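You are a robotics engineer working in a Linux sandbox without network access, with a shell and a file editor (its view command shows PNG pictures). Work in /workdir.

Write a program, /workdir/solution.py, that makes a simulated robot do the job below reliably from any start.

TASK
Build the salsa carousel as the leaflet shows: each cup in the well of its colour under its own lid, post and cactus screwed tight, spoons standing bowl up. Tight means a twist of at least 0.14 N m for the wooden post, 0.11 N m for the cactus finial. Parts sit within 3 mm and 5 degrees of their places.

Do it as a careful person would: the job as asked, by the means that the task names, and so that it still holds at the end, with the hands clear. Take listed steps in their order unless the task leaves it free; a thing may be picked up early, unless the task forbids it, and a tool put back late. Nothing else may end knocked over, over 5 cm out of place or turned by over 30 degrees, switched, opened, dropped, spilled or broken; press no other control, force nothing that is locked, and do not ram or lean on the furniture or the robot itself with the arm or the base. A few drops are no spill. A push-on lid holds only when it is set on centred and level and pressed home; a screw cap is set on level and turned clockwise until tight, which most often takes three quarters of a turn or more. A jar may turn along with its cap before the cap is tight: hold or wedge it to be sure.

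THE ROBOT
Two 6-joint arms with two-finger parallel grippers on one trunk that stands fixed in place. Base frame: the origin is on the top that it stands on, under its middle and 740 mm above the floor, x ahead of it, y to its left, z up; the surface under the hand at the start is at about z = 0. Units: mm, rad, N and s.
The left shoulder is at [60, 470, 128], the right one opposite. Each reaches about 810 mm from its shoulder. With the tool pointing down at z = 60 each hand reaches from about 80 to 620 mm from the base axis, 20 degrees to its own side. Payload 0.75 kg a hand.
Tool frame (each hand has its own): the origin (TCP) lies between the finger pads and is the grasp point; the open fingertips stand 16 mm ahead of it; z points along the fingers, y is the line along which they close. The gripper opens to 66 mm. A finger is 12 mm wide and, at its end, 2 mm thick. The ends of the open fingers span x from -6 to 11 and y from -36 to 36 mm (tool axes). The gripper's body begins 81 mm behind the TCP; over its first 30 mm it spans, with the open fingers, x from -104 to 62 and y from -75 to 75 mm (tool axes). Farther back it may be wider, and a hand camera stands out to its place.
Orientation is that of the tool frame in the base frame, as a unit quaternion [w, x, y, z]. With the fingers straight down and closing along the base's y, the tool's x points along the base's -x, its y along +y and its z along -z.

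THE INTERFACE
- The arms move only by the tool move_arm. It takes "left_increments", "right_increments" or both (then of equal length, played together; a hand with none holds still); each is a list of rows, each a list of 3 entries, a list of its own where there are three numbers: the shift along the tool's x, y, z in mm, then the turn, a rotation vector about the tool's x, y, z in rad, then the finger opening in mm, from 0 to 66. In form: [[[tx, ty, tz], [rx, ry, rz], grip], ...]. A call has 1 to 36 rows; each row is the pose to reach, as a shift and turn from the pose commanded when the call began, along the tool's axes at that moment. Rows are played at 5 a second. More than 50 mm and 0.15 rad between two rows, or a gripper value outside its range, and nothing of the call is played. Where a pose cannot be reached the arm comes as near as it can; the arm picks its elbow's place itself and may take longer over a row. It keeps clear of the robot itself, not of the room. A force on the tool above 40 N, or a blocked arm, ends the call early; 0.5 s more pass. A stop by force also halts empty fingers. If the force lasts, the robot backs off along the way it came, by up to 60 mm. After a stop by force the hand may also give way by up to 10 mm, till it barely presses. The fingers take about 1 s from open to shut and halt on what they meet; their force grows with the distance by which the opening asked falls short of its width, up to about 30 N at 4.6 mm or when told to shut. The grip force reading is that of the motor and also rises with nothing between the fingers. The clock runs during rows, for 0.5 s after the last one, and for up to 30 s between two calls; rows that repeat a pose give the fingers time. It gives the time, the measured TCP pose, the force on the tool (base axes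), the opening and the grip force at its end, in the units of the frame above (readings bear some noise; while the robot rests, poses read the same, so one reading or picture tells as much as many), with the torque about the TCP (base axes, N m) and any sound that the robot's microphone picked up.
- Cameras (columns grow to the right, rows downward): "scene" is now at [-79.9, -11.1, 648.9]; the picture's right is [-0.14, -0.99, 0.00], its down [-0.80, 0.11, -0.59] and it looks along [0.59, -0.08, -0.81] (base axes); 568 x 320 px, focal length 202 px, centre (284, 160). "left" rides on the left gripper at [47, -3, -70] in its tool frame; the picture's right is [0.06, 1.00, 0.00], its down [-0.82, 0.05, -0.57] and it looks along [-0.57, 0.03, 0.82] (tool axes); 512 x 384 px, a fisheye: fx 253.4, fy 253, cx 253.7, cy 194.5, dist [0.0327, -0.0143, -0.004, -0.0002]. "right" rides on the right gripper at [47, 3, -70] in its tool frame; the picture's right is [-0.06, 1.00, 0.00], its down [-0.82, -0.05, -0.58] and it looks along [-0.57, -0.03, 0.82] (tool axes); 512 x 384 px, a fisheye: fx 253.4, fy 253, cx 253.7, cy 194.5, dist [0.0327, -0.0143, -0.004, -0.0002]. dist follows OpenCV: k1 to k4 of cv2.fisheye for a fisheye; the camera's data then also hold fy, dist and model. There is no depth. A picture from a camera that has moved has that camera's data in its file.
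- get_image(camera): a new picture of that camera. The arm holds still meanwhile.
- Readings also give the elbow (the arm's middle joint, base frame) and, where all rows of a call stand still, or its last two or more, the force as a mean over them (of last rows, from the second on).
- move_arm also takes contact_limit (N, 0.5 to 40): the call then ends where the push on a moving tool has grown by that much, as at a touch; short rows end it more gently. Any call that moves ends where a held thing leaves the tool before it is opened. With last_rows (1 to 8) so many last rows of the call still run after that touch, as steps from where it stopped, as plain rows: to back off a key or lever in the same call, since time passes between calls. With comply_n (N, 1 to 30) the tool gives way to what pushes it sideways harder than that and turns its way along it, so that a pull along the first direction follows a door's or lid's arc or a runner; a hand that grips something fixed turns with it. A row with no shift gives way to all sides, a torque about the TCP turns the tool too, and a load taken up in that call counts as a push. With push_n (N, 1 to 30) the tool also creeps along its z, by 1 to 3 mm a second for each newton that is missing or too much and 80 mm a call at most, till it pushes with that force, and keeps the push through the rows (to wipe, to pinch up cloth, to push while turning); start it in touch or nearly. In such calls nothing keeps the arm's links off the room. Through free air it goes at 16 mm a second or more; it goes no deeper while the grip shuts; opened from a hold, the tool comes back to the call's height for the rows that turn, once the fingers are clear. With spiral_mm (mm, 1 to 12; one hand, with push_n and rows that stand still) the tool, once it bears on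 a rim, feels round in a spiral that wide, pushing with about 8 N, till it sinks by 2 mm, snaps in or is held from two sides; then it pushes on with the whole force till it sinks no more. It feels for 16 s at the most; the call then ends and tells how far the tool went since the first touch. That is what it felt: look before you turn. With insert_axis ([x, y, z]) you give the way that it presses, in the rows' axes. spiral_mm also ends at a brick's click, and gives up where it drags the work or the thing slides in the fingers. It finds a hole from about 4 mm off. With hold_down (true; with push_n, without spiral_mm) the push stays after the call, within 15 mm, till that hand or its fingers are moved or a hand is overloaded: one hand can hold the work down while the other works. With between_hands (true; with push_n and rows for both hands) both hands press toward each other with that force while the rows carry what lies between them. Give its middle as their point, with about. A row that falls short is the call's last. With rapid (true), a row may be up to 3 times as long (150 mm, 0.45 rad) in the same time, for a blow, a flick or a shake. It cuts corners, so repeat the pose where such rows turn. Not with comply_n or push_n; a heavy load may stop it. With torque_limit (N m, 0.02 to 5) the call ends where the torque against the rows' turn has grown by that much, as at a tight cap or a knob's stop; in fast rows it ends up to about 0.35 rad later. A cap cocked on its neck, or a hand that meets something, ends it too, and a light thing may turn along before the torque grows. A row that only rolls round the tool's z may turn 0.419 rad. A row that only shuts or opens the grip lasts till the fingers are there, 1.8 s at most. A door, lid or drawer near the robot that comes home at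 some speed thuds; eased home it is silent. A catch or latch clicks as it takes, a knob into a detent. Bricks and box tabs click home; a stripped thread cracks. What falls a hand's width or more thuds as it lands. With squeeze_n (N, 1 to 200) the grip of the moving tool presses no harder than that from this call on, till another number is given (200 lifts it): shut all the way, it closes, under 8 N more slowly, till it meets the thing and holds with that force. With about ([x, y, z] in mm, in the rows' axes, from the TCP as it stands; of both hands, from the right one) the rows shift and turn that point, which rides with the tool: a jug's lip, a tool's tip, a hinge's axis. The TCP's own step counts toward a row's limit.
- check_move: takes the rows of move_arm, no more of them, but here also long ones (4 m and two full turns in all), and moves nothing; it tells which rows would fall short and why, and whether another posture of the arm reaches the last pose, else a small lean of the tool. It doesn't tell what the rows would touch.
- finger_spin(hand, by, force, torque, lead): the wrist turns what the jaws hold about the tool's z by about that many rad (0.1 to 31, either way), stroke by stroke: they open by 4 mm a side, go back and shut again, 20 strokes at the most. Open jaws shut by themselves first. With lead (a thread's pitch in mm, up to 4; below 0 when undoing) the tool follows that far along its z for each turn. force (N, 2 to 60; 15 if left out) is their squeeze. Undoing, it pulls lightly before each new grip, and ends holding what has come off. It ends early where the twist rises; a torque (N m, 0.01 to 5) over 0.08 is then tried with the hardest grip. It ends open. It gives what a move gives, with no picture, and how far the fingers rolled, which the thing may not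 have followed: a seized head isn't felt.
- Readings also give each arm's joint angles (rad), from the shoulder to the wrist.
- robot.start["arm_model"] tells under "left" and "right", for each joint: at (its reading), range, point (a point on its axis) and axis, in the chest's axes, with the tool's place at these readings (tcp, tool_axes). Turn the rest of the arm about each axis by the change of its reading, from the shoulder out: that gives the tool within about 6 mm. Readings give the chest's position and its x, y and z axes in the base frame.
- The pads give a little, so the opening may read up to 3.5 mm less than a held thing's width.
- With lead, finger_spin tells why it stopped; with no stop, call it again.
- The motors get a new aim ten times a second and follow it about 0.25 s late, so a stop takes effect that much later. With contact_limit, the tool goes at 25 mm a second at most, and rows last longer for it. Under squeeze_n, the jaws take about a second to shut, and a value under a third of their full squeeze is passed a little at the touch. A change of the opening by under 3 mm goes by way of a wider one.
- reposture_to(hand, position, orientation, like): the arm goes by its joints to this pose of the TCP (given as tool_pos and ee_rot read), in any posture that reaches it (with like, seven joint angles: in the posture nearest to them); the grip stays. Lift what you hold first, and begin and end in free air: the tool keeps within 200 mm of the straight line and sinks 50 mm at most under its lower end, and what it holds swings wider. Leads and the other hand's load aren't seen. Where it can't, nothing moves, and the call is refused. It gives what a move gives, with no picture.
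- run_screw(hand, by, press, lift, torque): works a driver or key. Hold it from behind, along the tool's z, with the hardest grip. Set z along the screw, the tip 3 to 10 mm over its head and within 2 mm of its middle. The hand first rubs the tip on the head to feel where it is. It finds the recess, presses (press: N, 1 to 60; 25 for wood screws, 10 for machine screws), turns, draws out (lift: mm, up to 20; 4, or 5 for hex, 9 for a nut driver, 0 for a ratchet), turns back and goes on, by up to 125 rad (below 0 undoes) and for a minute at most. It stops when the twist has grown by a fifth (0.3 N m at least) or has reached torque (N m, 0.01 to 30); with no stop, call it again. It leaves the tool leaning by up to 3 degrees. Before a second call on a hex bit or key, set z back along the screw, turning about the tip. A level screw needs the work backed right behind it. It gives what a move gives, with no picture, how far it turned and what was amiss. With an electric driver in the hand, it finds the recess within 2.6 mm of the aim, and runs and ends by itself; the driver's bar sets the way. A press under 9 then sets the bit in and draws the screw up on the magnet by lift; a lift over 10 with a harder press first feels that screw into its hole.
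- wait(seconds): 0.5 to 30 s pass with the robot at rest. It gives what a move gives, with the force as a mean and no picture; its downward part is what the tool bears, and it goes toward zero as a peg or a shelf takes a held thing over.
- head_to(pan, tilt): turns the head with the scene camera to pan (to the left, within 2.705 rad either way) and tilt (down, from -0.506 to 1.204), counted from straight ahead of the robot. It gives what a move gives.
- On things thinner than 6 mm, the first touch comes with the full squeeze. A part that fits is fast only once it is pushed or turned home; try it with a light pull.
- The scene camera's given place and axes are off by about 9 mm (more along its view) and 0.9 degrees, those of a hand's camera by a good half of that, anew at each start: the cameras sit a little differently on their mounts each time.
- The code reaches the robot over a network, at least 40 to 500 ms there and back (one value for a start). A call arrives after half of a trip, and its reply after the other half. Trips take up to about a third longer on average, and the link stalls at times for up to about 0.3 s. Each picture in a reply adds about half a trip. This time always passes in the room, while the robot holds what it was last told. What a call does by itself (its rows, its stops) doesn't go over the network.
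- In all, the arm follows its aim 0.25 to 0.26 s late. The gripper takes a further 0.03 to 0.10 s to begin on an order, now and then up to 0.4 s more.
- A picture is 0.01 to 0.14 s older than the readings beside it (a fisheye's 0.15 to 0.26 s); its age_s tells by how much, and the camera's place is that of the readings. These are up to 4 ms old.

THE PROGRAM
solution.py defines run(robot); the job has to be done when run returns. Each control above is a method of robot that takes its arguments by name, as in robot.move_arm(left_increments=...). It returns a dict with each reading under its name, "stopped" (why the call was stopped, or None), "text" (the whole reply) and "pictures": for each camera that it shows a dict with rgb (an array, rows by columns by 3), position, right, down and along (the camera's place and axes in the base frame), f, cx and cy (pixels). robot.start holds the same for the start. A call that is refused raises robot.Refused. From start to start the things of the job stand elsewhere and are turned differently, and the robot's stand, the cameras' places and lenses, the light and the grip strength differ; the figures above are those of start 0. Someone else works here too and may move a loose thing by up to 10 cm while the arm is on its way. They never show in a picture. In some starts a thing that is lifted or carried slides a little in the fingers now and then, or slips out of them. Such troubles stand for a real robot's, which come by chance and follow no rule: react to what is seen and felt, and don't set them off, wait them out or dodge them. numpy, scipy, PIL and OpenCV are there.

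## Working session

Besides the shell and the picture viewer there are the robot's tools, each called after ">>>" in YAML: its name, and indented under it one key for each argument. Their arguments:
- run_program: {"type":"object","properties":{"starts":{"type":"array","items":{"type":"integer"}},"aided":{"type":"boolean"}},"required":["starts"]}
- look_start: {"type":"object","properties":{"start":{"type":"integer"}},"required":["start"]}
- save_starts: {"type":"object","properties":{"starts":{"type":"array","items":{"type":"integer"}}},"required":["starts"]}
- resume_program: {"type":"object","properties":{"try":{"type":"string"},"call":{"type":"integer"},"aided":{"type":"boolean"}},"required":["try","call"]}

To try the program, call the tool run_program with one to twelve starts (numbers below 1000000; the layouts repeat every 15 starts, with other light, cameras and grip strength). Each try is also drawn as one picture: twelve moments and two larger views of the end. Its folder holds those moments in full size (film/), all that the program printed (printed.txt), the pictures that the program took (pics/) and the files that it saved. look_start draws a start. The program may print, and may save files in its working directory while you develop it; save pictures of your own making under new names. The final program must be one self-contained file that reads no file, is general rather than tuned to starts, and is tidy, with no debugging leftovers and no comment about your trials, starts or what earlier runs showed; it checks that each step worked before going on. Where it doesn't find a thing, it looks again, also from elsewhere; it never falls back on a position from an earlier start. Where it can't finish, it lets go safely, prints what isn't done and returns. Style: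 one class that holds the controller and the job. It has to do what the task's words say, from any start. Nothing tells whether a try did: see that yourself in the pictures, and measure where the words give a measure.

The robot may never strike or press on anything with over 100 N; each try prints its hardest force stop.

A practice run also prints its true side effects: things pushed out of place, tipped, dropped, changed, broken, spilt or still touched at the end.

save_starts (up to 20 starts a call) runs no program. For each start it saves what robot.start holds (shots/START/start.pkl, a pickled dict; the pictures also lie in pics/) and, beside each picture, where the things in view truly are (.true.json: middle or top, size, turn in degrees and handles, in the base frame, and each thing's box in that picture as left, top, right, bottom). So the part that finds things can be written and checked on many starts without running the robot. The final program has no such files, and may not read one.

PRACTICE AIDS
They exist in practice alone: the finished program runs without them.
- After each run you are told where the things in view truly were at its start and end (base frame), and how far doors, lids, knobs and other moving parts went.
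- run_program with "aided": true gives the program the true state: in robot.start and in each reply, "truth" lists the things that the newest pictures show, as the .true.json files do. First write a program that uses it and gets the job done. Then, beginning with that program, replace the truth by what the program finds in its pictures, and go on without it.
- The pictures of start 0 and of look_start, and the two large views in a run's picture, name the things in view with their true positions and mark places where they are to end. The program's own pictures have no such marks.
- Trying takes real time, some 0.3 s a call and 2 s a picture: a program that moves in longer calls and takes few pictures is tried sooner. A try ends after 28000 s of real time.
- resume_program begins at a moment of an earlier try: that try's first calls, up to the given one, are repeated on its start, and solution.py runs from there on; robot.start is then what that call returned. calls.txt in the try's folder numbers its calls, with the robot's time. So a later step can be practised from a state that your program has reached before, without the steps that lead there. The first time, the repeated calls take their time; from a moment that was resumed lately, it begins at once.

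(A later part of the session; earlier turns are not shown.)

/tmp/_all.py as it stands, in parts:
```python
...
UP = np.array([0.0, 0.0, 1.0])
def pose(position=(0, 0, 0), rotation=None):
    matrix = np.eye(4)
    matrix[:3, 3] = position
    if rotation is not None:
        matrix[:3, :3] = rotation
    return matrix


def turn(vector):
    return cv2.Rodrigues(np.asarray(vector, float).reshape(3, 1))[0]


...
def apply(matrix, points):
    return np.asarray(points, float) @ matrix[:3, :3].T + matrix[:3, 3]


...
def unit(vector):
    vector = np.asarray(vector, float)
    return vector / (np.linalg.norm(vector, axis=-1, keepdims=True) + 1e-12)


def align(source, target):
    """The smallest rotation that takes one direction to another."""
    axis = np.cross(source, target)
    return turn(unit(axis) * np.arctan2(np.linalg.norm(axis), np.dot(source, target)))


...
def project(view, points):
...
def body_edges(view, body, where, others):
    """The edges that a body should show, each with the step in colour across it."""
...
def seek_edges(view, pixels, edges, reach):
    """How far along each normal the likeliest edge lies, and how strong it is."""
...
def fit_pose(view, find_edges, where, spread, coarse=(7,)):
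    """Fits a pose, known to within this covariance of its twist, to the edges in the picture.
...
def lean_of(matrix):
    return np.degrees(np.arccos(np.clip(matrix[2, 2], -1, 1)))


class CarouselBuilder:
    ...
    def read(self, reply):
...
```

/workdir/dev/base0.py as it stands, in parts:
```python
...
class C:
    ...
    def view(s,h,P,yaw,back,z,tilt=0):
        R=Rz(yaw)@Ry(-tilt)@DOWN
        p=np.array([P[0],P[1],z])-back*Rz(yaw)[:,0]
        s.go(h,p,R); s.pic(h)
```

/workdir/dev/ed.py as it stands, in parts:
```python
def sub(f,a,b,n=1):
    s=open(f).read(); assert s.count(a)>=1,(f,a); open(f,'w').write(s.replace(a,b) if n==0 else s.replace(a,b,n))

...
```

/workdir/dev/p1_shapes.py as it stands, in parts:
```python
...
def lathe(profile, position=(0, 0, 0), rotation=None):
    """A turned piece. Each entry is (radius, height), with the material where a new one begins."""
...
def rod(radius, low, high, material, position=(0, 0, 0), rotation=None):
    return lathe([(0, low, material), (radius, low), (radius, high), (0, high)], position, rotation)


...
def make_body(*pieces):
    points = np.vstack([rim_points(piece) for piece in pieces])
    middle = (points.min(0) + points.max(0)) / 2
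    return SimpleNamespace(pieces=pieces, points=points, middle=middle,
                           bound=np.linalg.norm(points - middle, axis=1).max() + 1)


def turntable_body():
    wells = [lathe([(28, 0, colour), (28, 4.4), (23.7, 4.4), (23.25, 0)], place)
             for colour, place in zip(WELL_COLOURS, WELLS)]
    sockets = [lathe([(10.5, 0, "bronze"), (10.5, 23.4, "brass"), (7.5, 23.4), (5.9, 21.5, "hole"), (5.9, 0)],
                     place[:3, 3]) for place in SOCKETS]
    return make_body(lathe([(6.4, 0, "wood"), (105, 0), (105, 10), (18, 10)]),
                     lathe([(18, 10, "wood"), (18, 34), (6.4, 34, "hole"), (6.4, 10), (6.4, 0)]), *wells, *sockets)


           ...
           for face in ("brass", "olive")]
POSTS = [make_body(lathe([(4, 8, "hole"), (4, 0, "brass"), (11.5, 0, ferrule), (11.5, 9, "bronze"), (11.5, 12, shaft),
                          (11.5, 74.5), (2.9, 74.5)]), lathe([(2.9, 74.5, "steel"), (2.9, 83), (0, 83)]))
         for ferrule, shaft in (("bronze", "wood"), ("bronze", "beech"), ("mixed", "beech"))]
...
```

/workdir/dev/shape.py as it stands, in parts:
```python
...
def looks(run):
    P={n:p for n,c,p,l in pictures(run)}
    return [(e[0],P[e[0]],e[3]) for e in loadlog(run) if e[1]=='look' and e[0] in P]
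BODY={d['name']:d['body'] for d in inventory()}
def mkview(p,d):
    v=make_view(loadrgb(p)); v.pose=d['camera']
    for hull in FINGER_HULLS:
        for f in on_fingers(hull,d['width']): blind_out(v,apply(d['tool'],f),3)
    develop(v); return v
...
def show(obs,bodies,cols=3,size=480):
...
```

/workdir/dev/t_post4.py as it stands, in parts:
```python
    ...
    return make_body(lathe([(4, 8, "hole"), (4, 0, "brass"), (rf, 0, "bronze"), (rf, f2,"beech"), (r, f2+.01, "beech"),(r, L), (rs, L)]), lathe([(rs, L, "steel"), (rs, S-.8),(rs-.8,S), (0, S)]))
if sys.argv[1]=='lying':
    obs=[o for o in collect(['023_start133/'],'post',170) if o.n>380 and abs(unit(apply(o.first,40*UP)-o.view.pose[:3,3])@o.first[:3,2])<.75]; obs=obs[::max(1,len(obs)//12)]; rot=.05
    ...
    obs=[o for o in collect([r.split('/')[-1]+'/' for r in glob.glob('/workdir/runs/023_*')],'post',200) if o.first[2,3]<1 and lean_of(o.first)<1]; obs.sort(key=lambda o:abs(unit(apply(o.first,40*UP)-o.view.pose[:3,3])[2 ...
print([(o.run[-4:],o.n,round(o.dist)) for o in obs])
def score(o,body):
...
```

View /tmp/a.png

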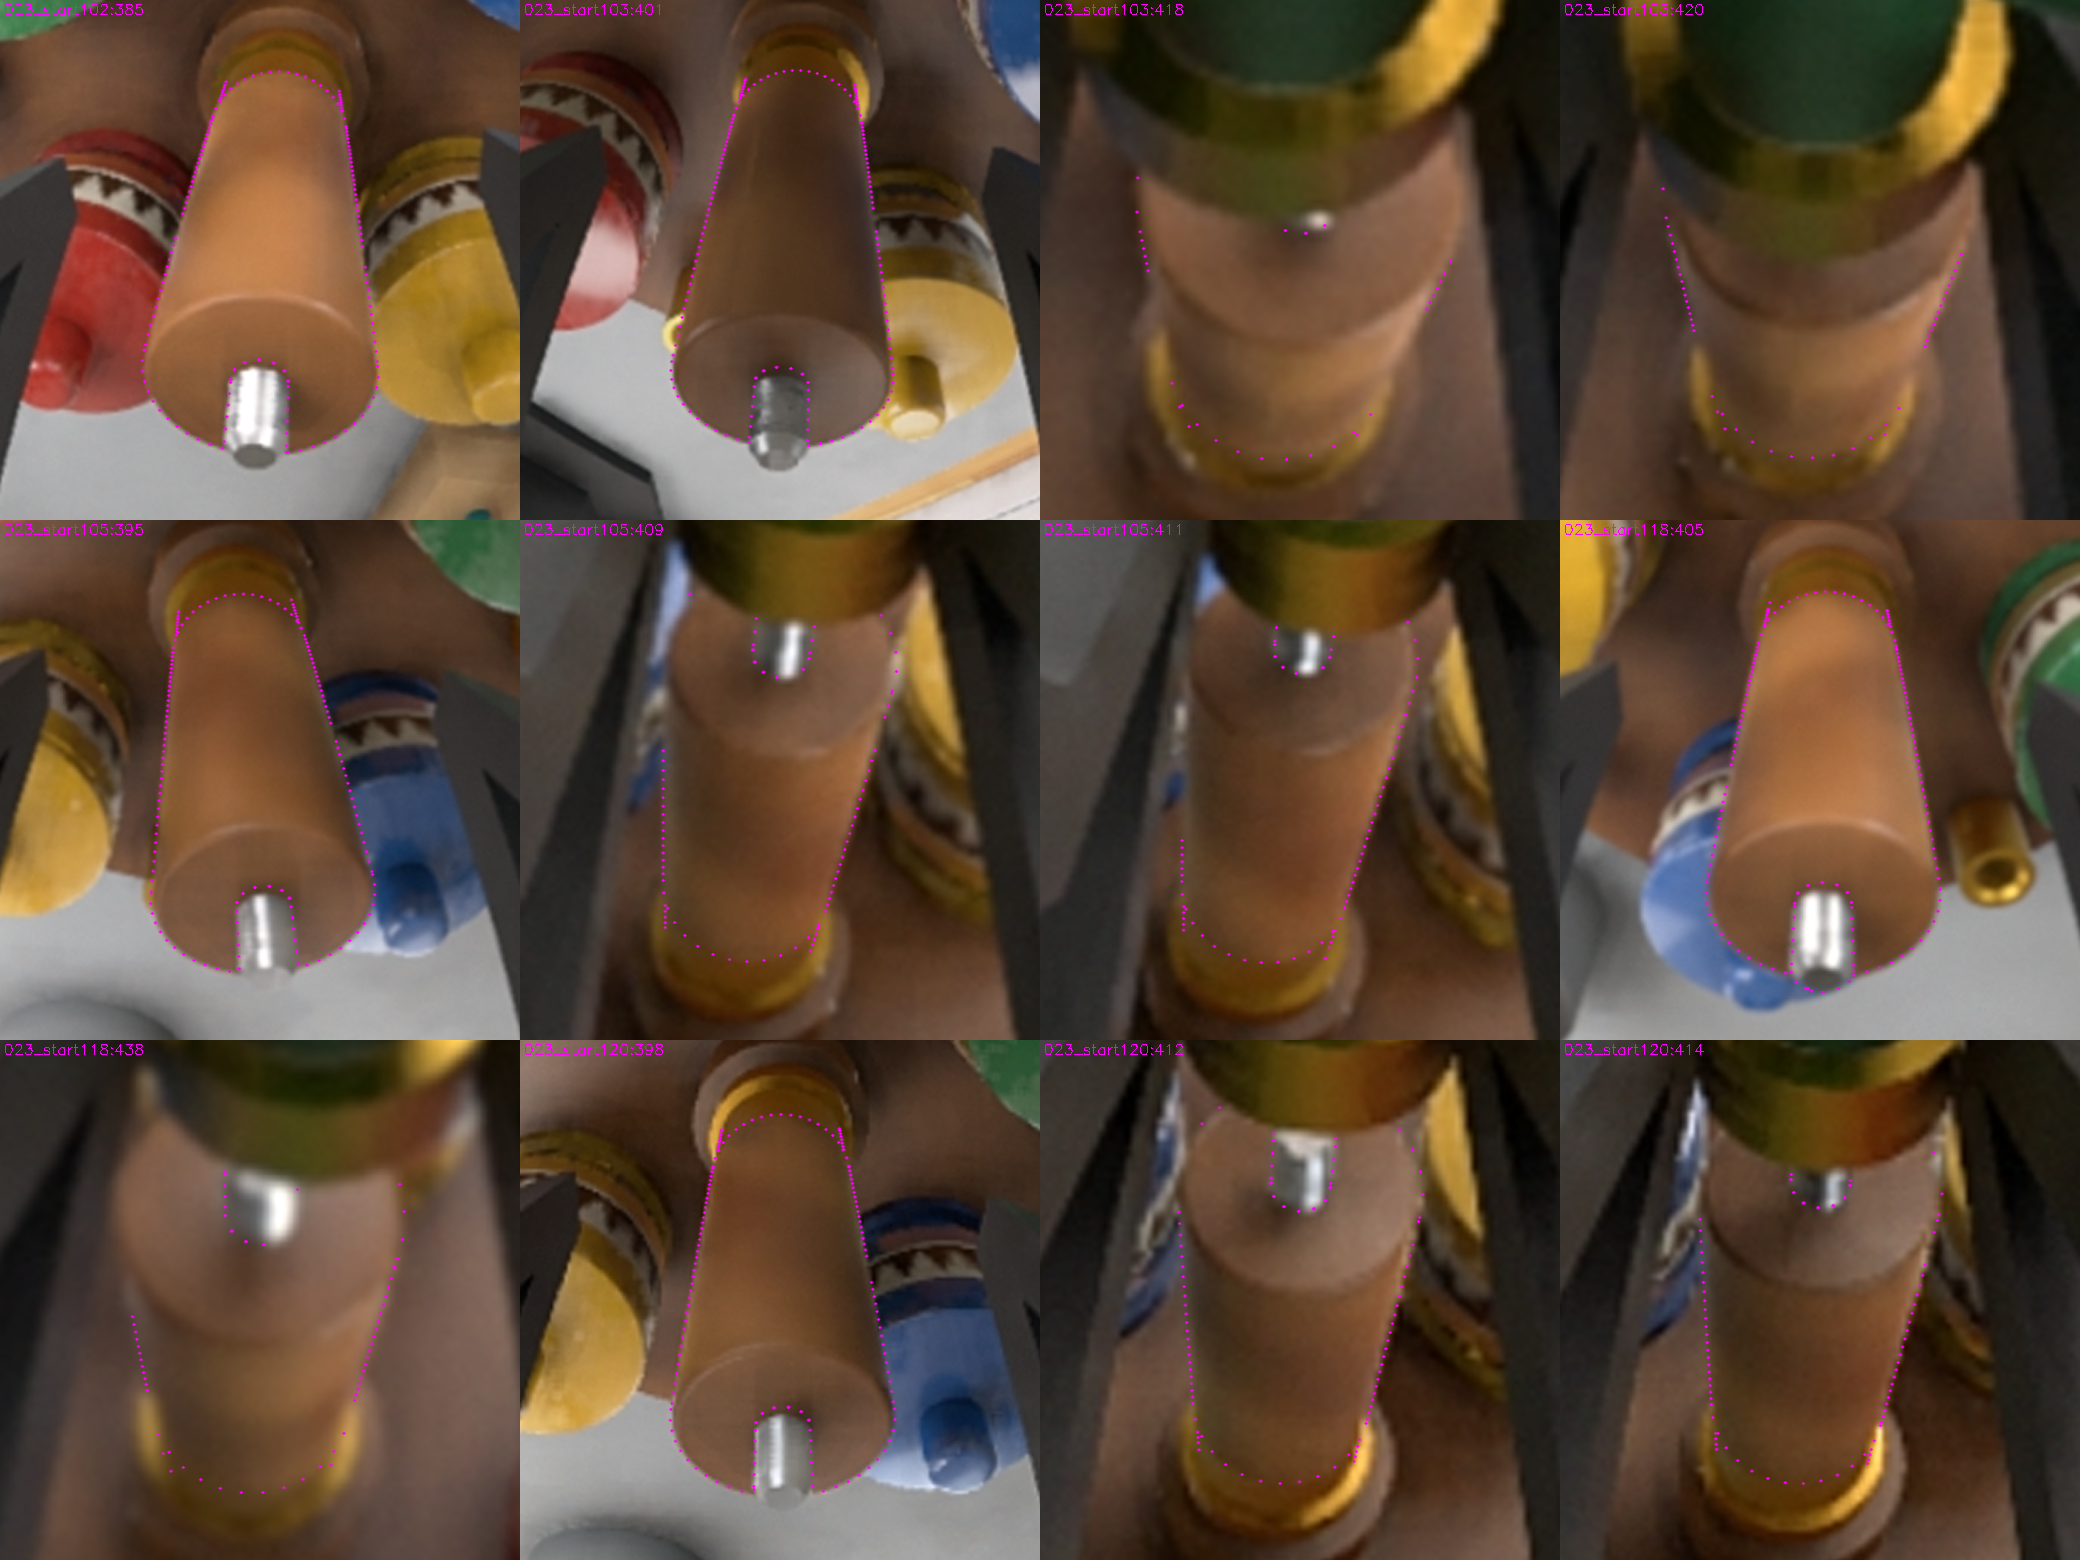

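```bash
kill -- -$(cat /tmp/bash_jobs.1000/95de9f4d4bfb/pid); sleep 2; free -m | head -2; cd /workdir/dev; python3 - <<'E'
s=open('t_post4.py').read()
a=s.index("if sys.argv[1]"); b=s.index("print([(o.run")
s=s[:a]+'''def gather(runs,ok,key,count):
    c=[]
    for run in runs:
        for n,p,d in looks(run):
            w,seen=d['things'].get('post',(None,None))
            if seen:
                s=apply(w,40*UP)-d['camera'][:3,3]; dist=np.linalg.norm(s)
                if dist<200 and ok(n,w,s): c.append((key(w,s),run,n,p,d,w,dist))
    c.sort(key=lambda x:x[0])
    return [SimpleNamespace(run=run,n=n,name='post',view=mkview(p,d),pose=w,first=w,dist=dist,others=[(BODY[k],x[0]) for k,x in d['things'].items() if k!='post']) for _,run,n,p,d,w,dist in c[:count]]
key=lambda w,s: abs(unit(s)@w[:3,2])+np.linalg.norm(s)/300
if sys.argv[1]=='lying': obs=gather(['023_start133/'],lambda n,w,s:n>380,key,12); rot=.05
else: obs=gather([r.split('/')[-1]+'/' for r in glob.glob('/workdir/runs/023_*')],lambda n,w,s:w[2,3]<1 and lean_of(w)<1,key,20); rot=.004
'''+s[b:]
open('t_post4.py','w').write(s)
E
timeout 200 python3 t_post4.py standing; timeout 200 python3 t_post4.py lying
```

```text
               total        used        free      shared  buff/cache   available
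Mem:            3984         317        3569          13         317        3666
[('148/', 38, 142), ('103/', 38, 149), ('133/', 37, 152), ('118/', 36, 151), ('163/', 47, 153), ('148/', 33, 153), ('103/', 35, 158), ('103/', 41, 160), ('118/', 33, 162), ('148/', 41, 154), ('163/', 44, 167), ('133/', 35, 161), ('118/', 39, 163), ('163/', 50, 166), ('133/', 40, 165), ('t99/', 279, 100), ('103/', 33, 178), ('148/', 31, 171), ('133/', 33, 182), ('t98/', 289, 120)]
0 0.766 [12.15 13.   75.7  85.02  2.85]
1 0.78 [12.2  12.   75.93 85.25  2.7 ]
2 0.78 [12.23 12.42 76.08 85.38  2.55]
[np.float64(-1.7), np.float64(-1.5), np.float64(-2.6), np.float64(-1.1), np.float64(-1.2), np.float64(-2.2), np.float64(-2.5), np.float64(-2.4), np.float64(-2.1), np.float64(-2.5), np.float64(-2.0), np.float64(-2.4), np.float64(-2.4), np.float64(-2.3), np.float64(-2.8), np.float64(-3.2), np.float64(-2.7), np.float64(-2.7), np.float64(-2.7), np.float64(-2.8)]
[('133/', 948, 116), ('133/', 894, 118), ('133/', 724, 120), ('133/', 890, 140), ('133/', 946, 139), ('133/', 951, 143), ('133/', 897, 146), ('133/', 729, 103), ('133/', 722, 158), ('133/', 888, 177), ('133/', 944, 174), ('133/', 867, 135)]
0 0.514 [12.01 13.86 75.25 84.98  2.85]
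1 0.518 [12.02 14.86 75.21 84.98  2.71]
2 0.523 [12.17 14.79 75.27 85.02  2.7 ]
[np.float64(-3.0), np.float64(-0.3), np.float64(-3.8), np.float64(-1.0), np.float64(-2.3), np.float64(-2.3), np.float64(-0.2), np.float64(-5.0), np.float64(2.0), np.float64(-0.9), np.float64(-1.3), np.float64(-2.5)]
```

View /tmp/a.png

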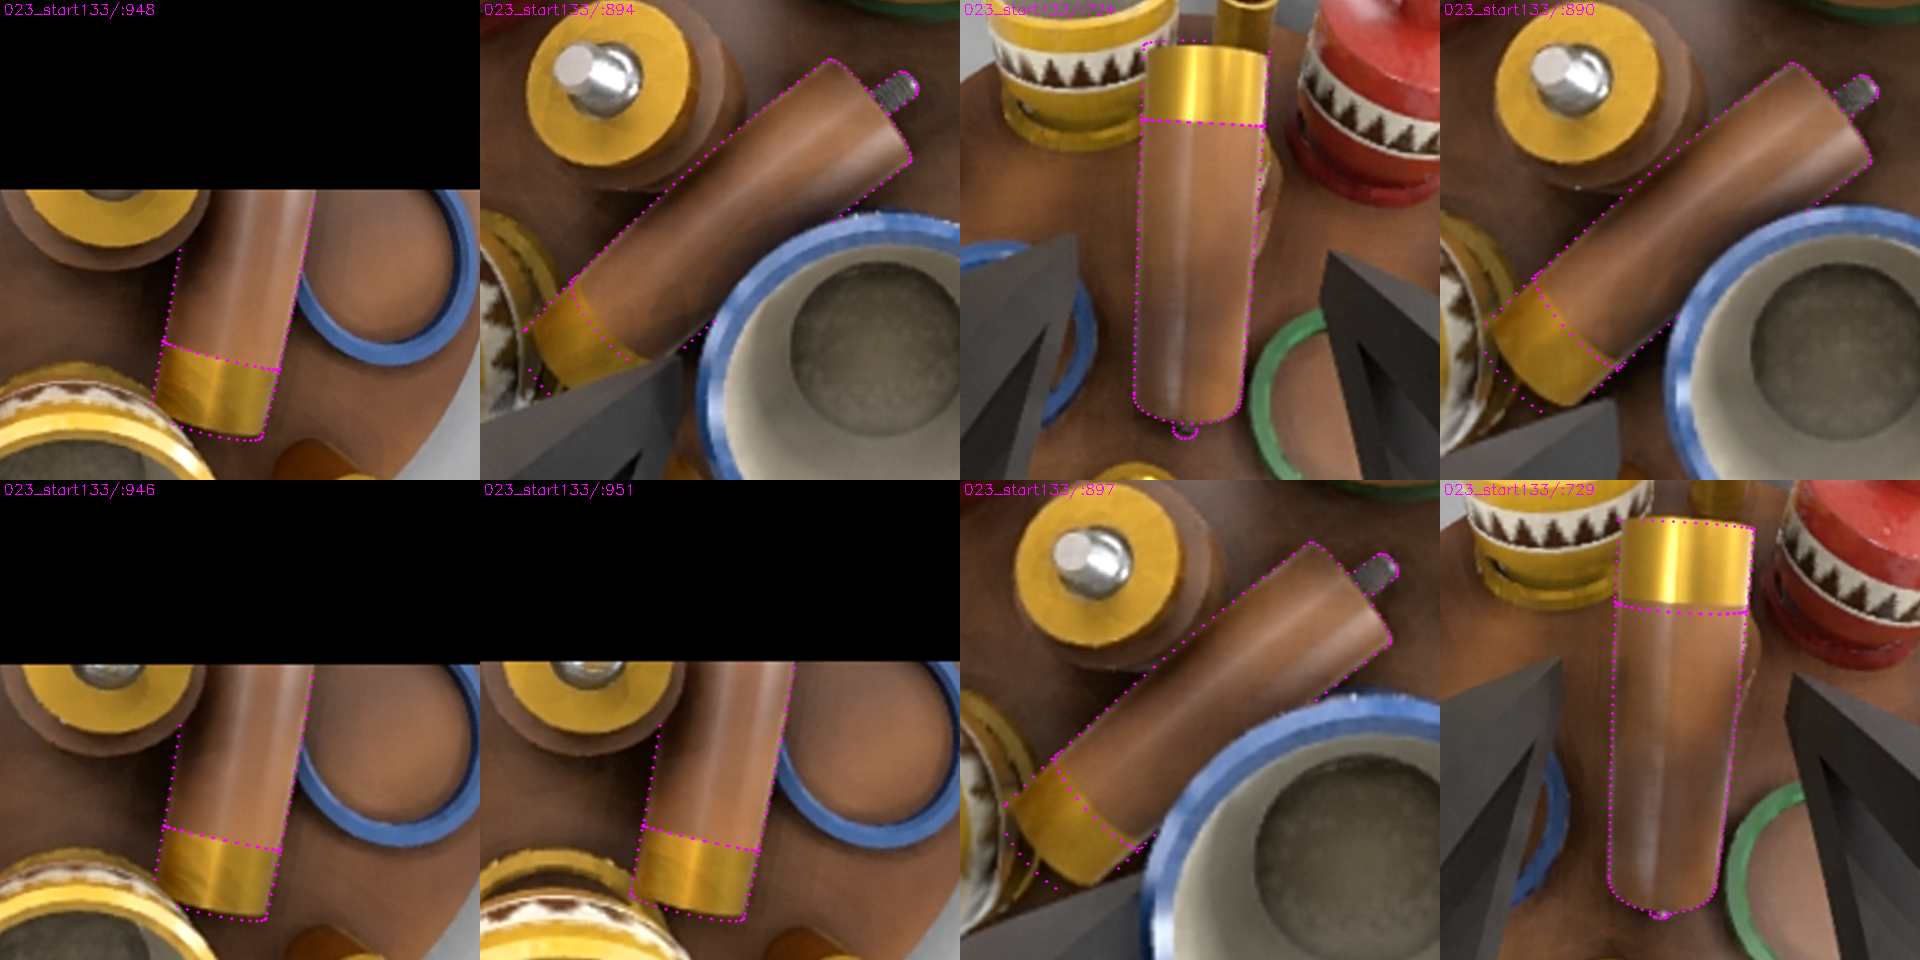

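```bash
cd /workdir/dev; mkdir -p bak5; cp p*.py bak5/; cat ed.py; cat > _e.py <<'E'
from ed import *
sub('p1_shapes.py','''POSTS = [make_body(lathe([(4, 8, "hole"), (4, 0, "brass"), (11.5, 0, ferrule), (11.5, 9, "bronze"), (11.5, 12, shaft),
                          (11.5, 74.5), (2.9, 74.5)]), lathe([(2.9, 74.5, "steel"), (2.9, 83), (0, 83)]))''','''POSTS = [make_body(lathe([(4, 8, "hole"), (4, 0, "brass"), (11.9, 0, ferrule), (11.9, 11, "bronze"), (11.9, 14, shaft),
                          (11.9, 74.2), (2.9, 74.2)]), lathe([(2.9, 74.2, "steel"), (2.9, 83), (2, 84), (0, 84)]))''')
E
python3 _e.py; cat > t_cac2.py <<'E'
from shape import *
names='rf hf rs top elbow dE tip dT x r'.split()
def cactus(p,high_side):
    rf,hf,rs,top,E,dE,T,dT,x,r=p
    def stem(radius, low, high, x):
        return lathe([(0, low, "green"), (radius, low), (radius, high - 2), (radius - 0.6, high - 0.6),(radius - 2, high), (0, high)], (x, 0, 0))
    pieces = [lathe([(3, 6, "hole"), (3, 0, "brass"), (rf, 0, "bronze"), (rf, hf, "brass"), (rs, hf)]),stem(rs, hf, top, 0)]
    for side in (-1, 1):
        elbow, tip = E + dE * side * high_side, T + dT * side * high_side
        pieces += [rod(r, 0, x-4.2, "green", elbow * UP, turn([0, side * np.pi / 2, 0])),rod(r, -1.5, 9.6, "green", ((x-5.7) * side, 0, elbow), turn([0, side * np.pi / 4, 0])),stem(r, elbow + 4.2, tip, x * side)]
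    return make_body(*pieces)
def gather(runs,ok,key,count,per=2):
    C=[]
    for run in runs:
        c=[]
        for n,p,d in looks(run):
            w,seen=d['things'].get('cactus',(None,None))
            if seen:
                s=apply(w,30*UP)-d['camera'][:3,3]; dist=np.linalg.norm(s)
                if dist<200 and ok(d,w,s): c.append((key(w,s),run,n,p,d,w,dist))
        c.sort(key=lambda x:x[0]); C+=c[:per]
    C.sort(key=lambda x:x[0])
    return [SimpleNamespace(run=run,n=n,name='cactus',d=d,view=mkview(p,d),pose=w,first=w,dist=dist,others=[(BODY[k],x[0]) for k,x in d['things'].items() if k!='cactus']) for _,run,n,p,d,w,dist in C[:count]]
runs=[r.split('/')[-1]+'/' for r in glob.glob('/workdir/runs/023_*')]
key=lambda w,s: abs(unit(s)@w[:3,2])+abs(unit(s)@w[:3,0])+np.linalg.norm(s)/300
A=gather(runs,lambda d,w,s:w[2,3]>130 and d['held']!='cactus',key,8,1)
for o in A:
    o.first=o.pose=pose([*o.d['things']['turntable'][0][:2,3],o.first[2,3]],align(o.first[:3,2],UP)@o.first[:3,:3]); o.sig=[.5,.5,2,.01,.01,.05]
B=gather(runs,lambda d,w,s:lean_of(w)>60 and d['held']!='cactus',key,5,1)+gather(runs,lambda d,w,s:d['held']=='cactus' and w[2,3]>130,key,6,1)
for o in B: o.sig=[2,2,2,.03,.03,.03]
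obs=A+B; print([(o.run[-4:],o.n,round(o.dist)) for o in obs])
def score(o,body):
    f=fit_pose(o.view,lambda at: body_edges(o.view,body,at,o.others),o.pose,np.diag(o.sig)**2)
    e=body_edges(o.view,body,f.pose,o.others); off,st=seek_edges(o.view,project(o.view,apply(f.pose,e.points)),e,2.5)
    return np.mean(np.clip(st/3-1,0,1)*np.exp(-.5*(off/.9)**2)),f.pose
p=np.array([11,11,7.9,61.2,29.5,3,52.6,2.6,19,5]); D=[.2,.6,.15,.7,.6,.5,.7,.5,.3,.15]
for o in obs: o.flip=max((1,-1),key=lambda f:score(o,cactus(p,f))[0])
def total(p):
    Bd={f:cactus(p,f) for f in (1,-1)}; r=[score(o,Bd[o.flip]) for o in obs]; return np.mean([x[0] for x in r]),r
def report():
    r=total(p)[1]
    print(' '.join(f"{x[0]:.2f}/{(x[1]-o.first)[:3,3]@unit((o.first-o.view.pose)[:3,3]*[1,1,0]):.1f}/{x[1][2,3]:.1f}" for o,x in zip(obs,r))); return r
report()
for it in range(3):
    for d in [*np.diag(D),.015*p,np.array([0,1,0,1,1,0,1,0,0,0])*.6]:
        v=[total(p+j*d)[0] for j in (-1,0,1)]; c=v[0]-2*v[1]+v[2]
        p=p+d*(np.clip((v[0]-v[2])/(2*c),-1,1) if c<0 else np.sign(v[2]-v[0]))
    print(it,round(v[1],3),dict(zip(names,p.round(2).tolist())),flush=True)
    for o,x in zip(obs,report()): o.pose=x[1] if any(o is b for b in B) else pose([*o.first[:2,3],x[1][2,3]],align(x[1][:3,2],UP)@x[1][:3,:3])
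for o,x in zip(obs,total(p)[1]): o.pose=x[1]; o.name=o.flip
show(obs[:4]+obs[8:12]+obs[-4:],lambda n:cactus(p,n),cols=4,size=480)
E
time timeout 400 python3 t_cac2.py
```

```text
def sub(f,a,b,n=1):
    s=open(f).read(); assert s.count(a)>=1,(f,a); open(f,'w').write(s.replace(a,b) if n==0 else s.replace(a,b,n))

def swap(f,start,end,new):
    s=open(f).read(); a=s.index(start); b=s.index(end,a) if end else len(s); open(f,'w').write(s[:a]+new+s[b:])
[('150/', 472, 131), ('t99/', 635, 192), ('135/', 450, 97), ('105/', 569, 140), ('118/', 448, 137), ('t98/', 429, 89), ('148/', 726, 189), ('120/', 421, 143), ('150/', 426, 81), ('105/', 457, 91), ('148/', 421, 69), ('120/', 407, 88), ('135/', 397, 86), ('150/', 464, 72), ('105/', 531, 85), ('148/', 427, 68), ('135/', 402, 86), ('118/', 440, 78), ('163/', 418, 81)]
0.68/0.4/145.6 0.86/-0.0/140.7 0.71/0.3/145.9 0.74/0.6/145.4 0.76/0.4/145.7 0.70/-0.1/145.8 0.79/-0.1/140.5 0.71/0.3/145.6 0.67/-0.0/10.6 0.67/-0.1/10.3 0.70/0.0/11.1 0.64/0.1/10.7 0.66/0.1/10.8 0.66/-0.0/162.3 0.76/0.0/163.1 0.73/0.1/174.1 0.64/-0.1/168.2 0.76/0.0/162.2 0.76/-0.0/162.7
0 0.735 {'rf': 10.99, 'hf': 11.3, 'rs': 7.83, 'top': 61.46, 'elbow': 29.3, 'dE': 3.04, 'tip': 52.72, 'dT': 2.58, 'x': 19.06, 'r': 4.96}
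0.69/0.3/145.5 0.87/-0.0/140.5 0.71/0.2/145.8 0.75/0.5/145.3 0.79/0.4/145.6 0.73/-0.1/145.8 0.80/-0.1/140.4 0.75/0.2/145.5 0.71/0.1/10.6 0.71/0.0/10.4 0.69/0.1/11.2 0.65/0.2/10.7 0.66/0.2/10.8 0.69/-0.1/162.2 0.78/-0.1/162.9 0.75/0.1/174.1 0.68/-0.4/168.4 0.79/-0.0/162.1 0.75/-0.1/162.7
1 0.738 {'rf': 10.88, 'hf': 11.38, 'rs': 7.82, 'top': 61.47, 'elbow': 29.35, 'dE': 3.01, 'tip': 52.76, 'dT': 2.56, 'x': 19.0, 'r': 4.94}
0.71/0.2/145.5 0.88/-0.0/140.4 0.71/0.1/146.0 0.76/0.4/145.4 0.78/0.2/145.7 0.73/-0.2/145.8 0.80/-0.1/140.3 0.76/0.1/145.5 0.71/0.1/10.7 0.71/0.0/10.6 0.70/0.1/11.3 0.66/0.1/10.9 0.67/0.2/11.0 0.69/-0.2/162.2 0.78/-0.2/163.0 0.74/-0.0/174.2 0.73/-0.7/168.8 0.78/-0.1/162.2 0.75/-0.2/162.8
2 0.739 {'rf': 10.86, 'hf': 11.39, 'rs': 7.8, 'top': 61.4, 'elbow': 29.34, 'dE': 3.0, 'tip': 52.72, 'dT': 2.54, 'x': 18.94, 'r': 4.92}
0.72/0.1/145.5 0.87/-0.0/140.4 0.70/0.0/146.2 0.76/0.3/145.5 0.78/0.1/145.9 0.73/-0.3/146.0 0.80/-0.1/140.4 0.75/-0.0/145.6 0.71/0.1/10.7 0.71/-0.1/10.6 0.69/-0.1/11.4 0.65/-0.0/11.0 0.68/0.1/11.1 0.69/-0.3/162.3 0.78/-0.3/163.1 0.74/-0.1/174.3 0.73/-0.9/168.9 0.78/-0.2/162.3 0.75/-0.3/162.9
real	1m30.187s
user	1m30.066s
sys	0m0.102s
```

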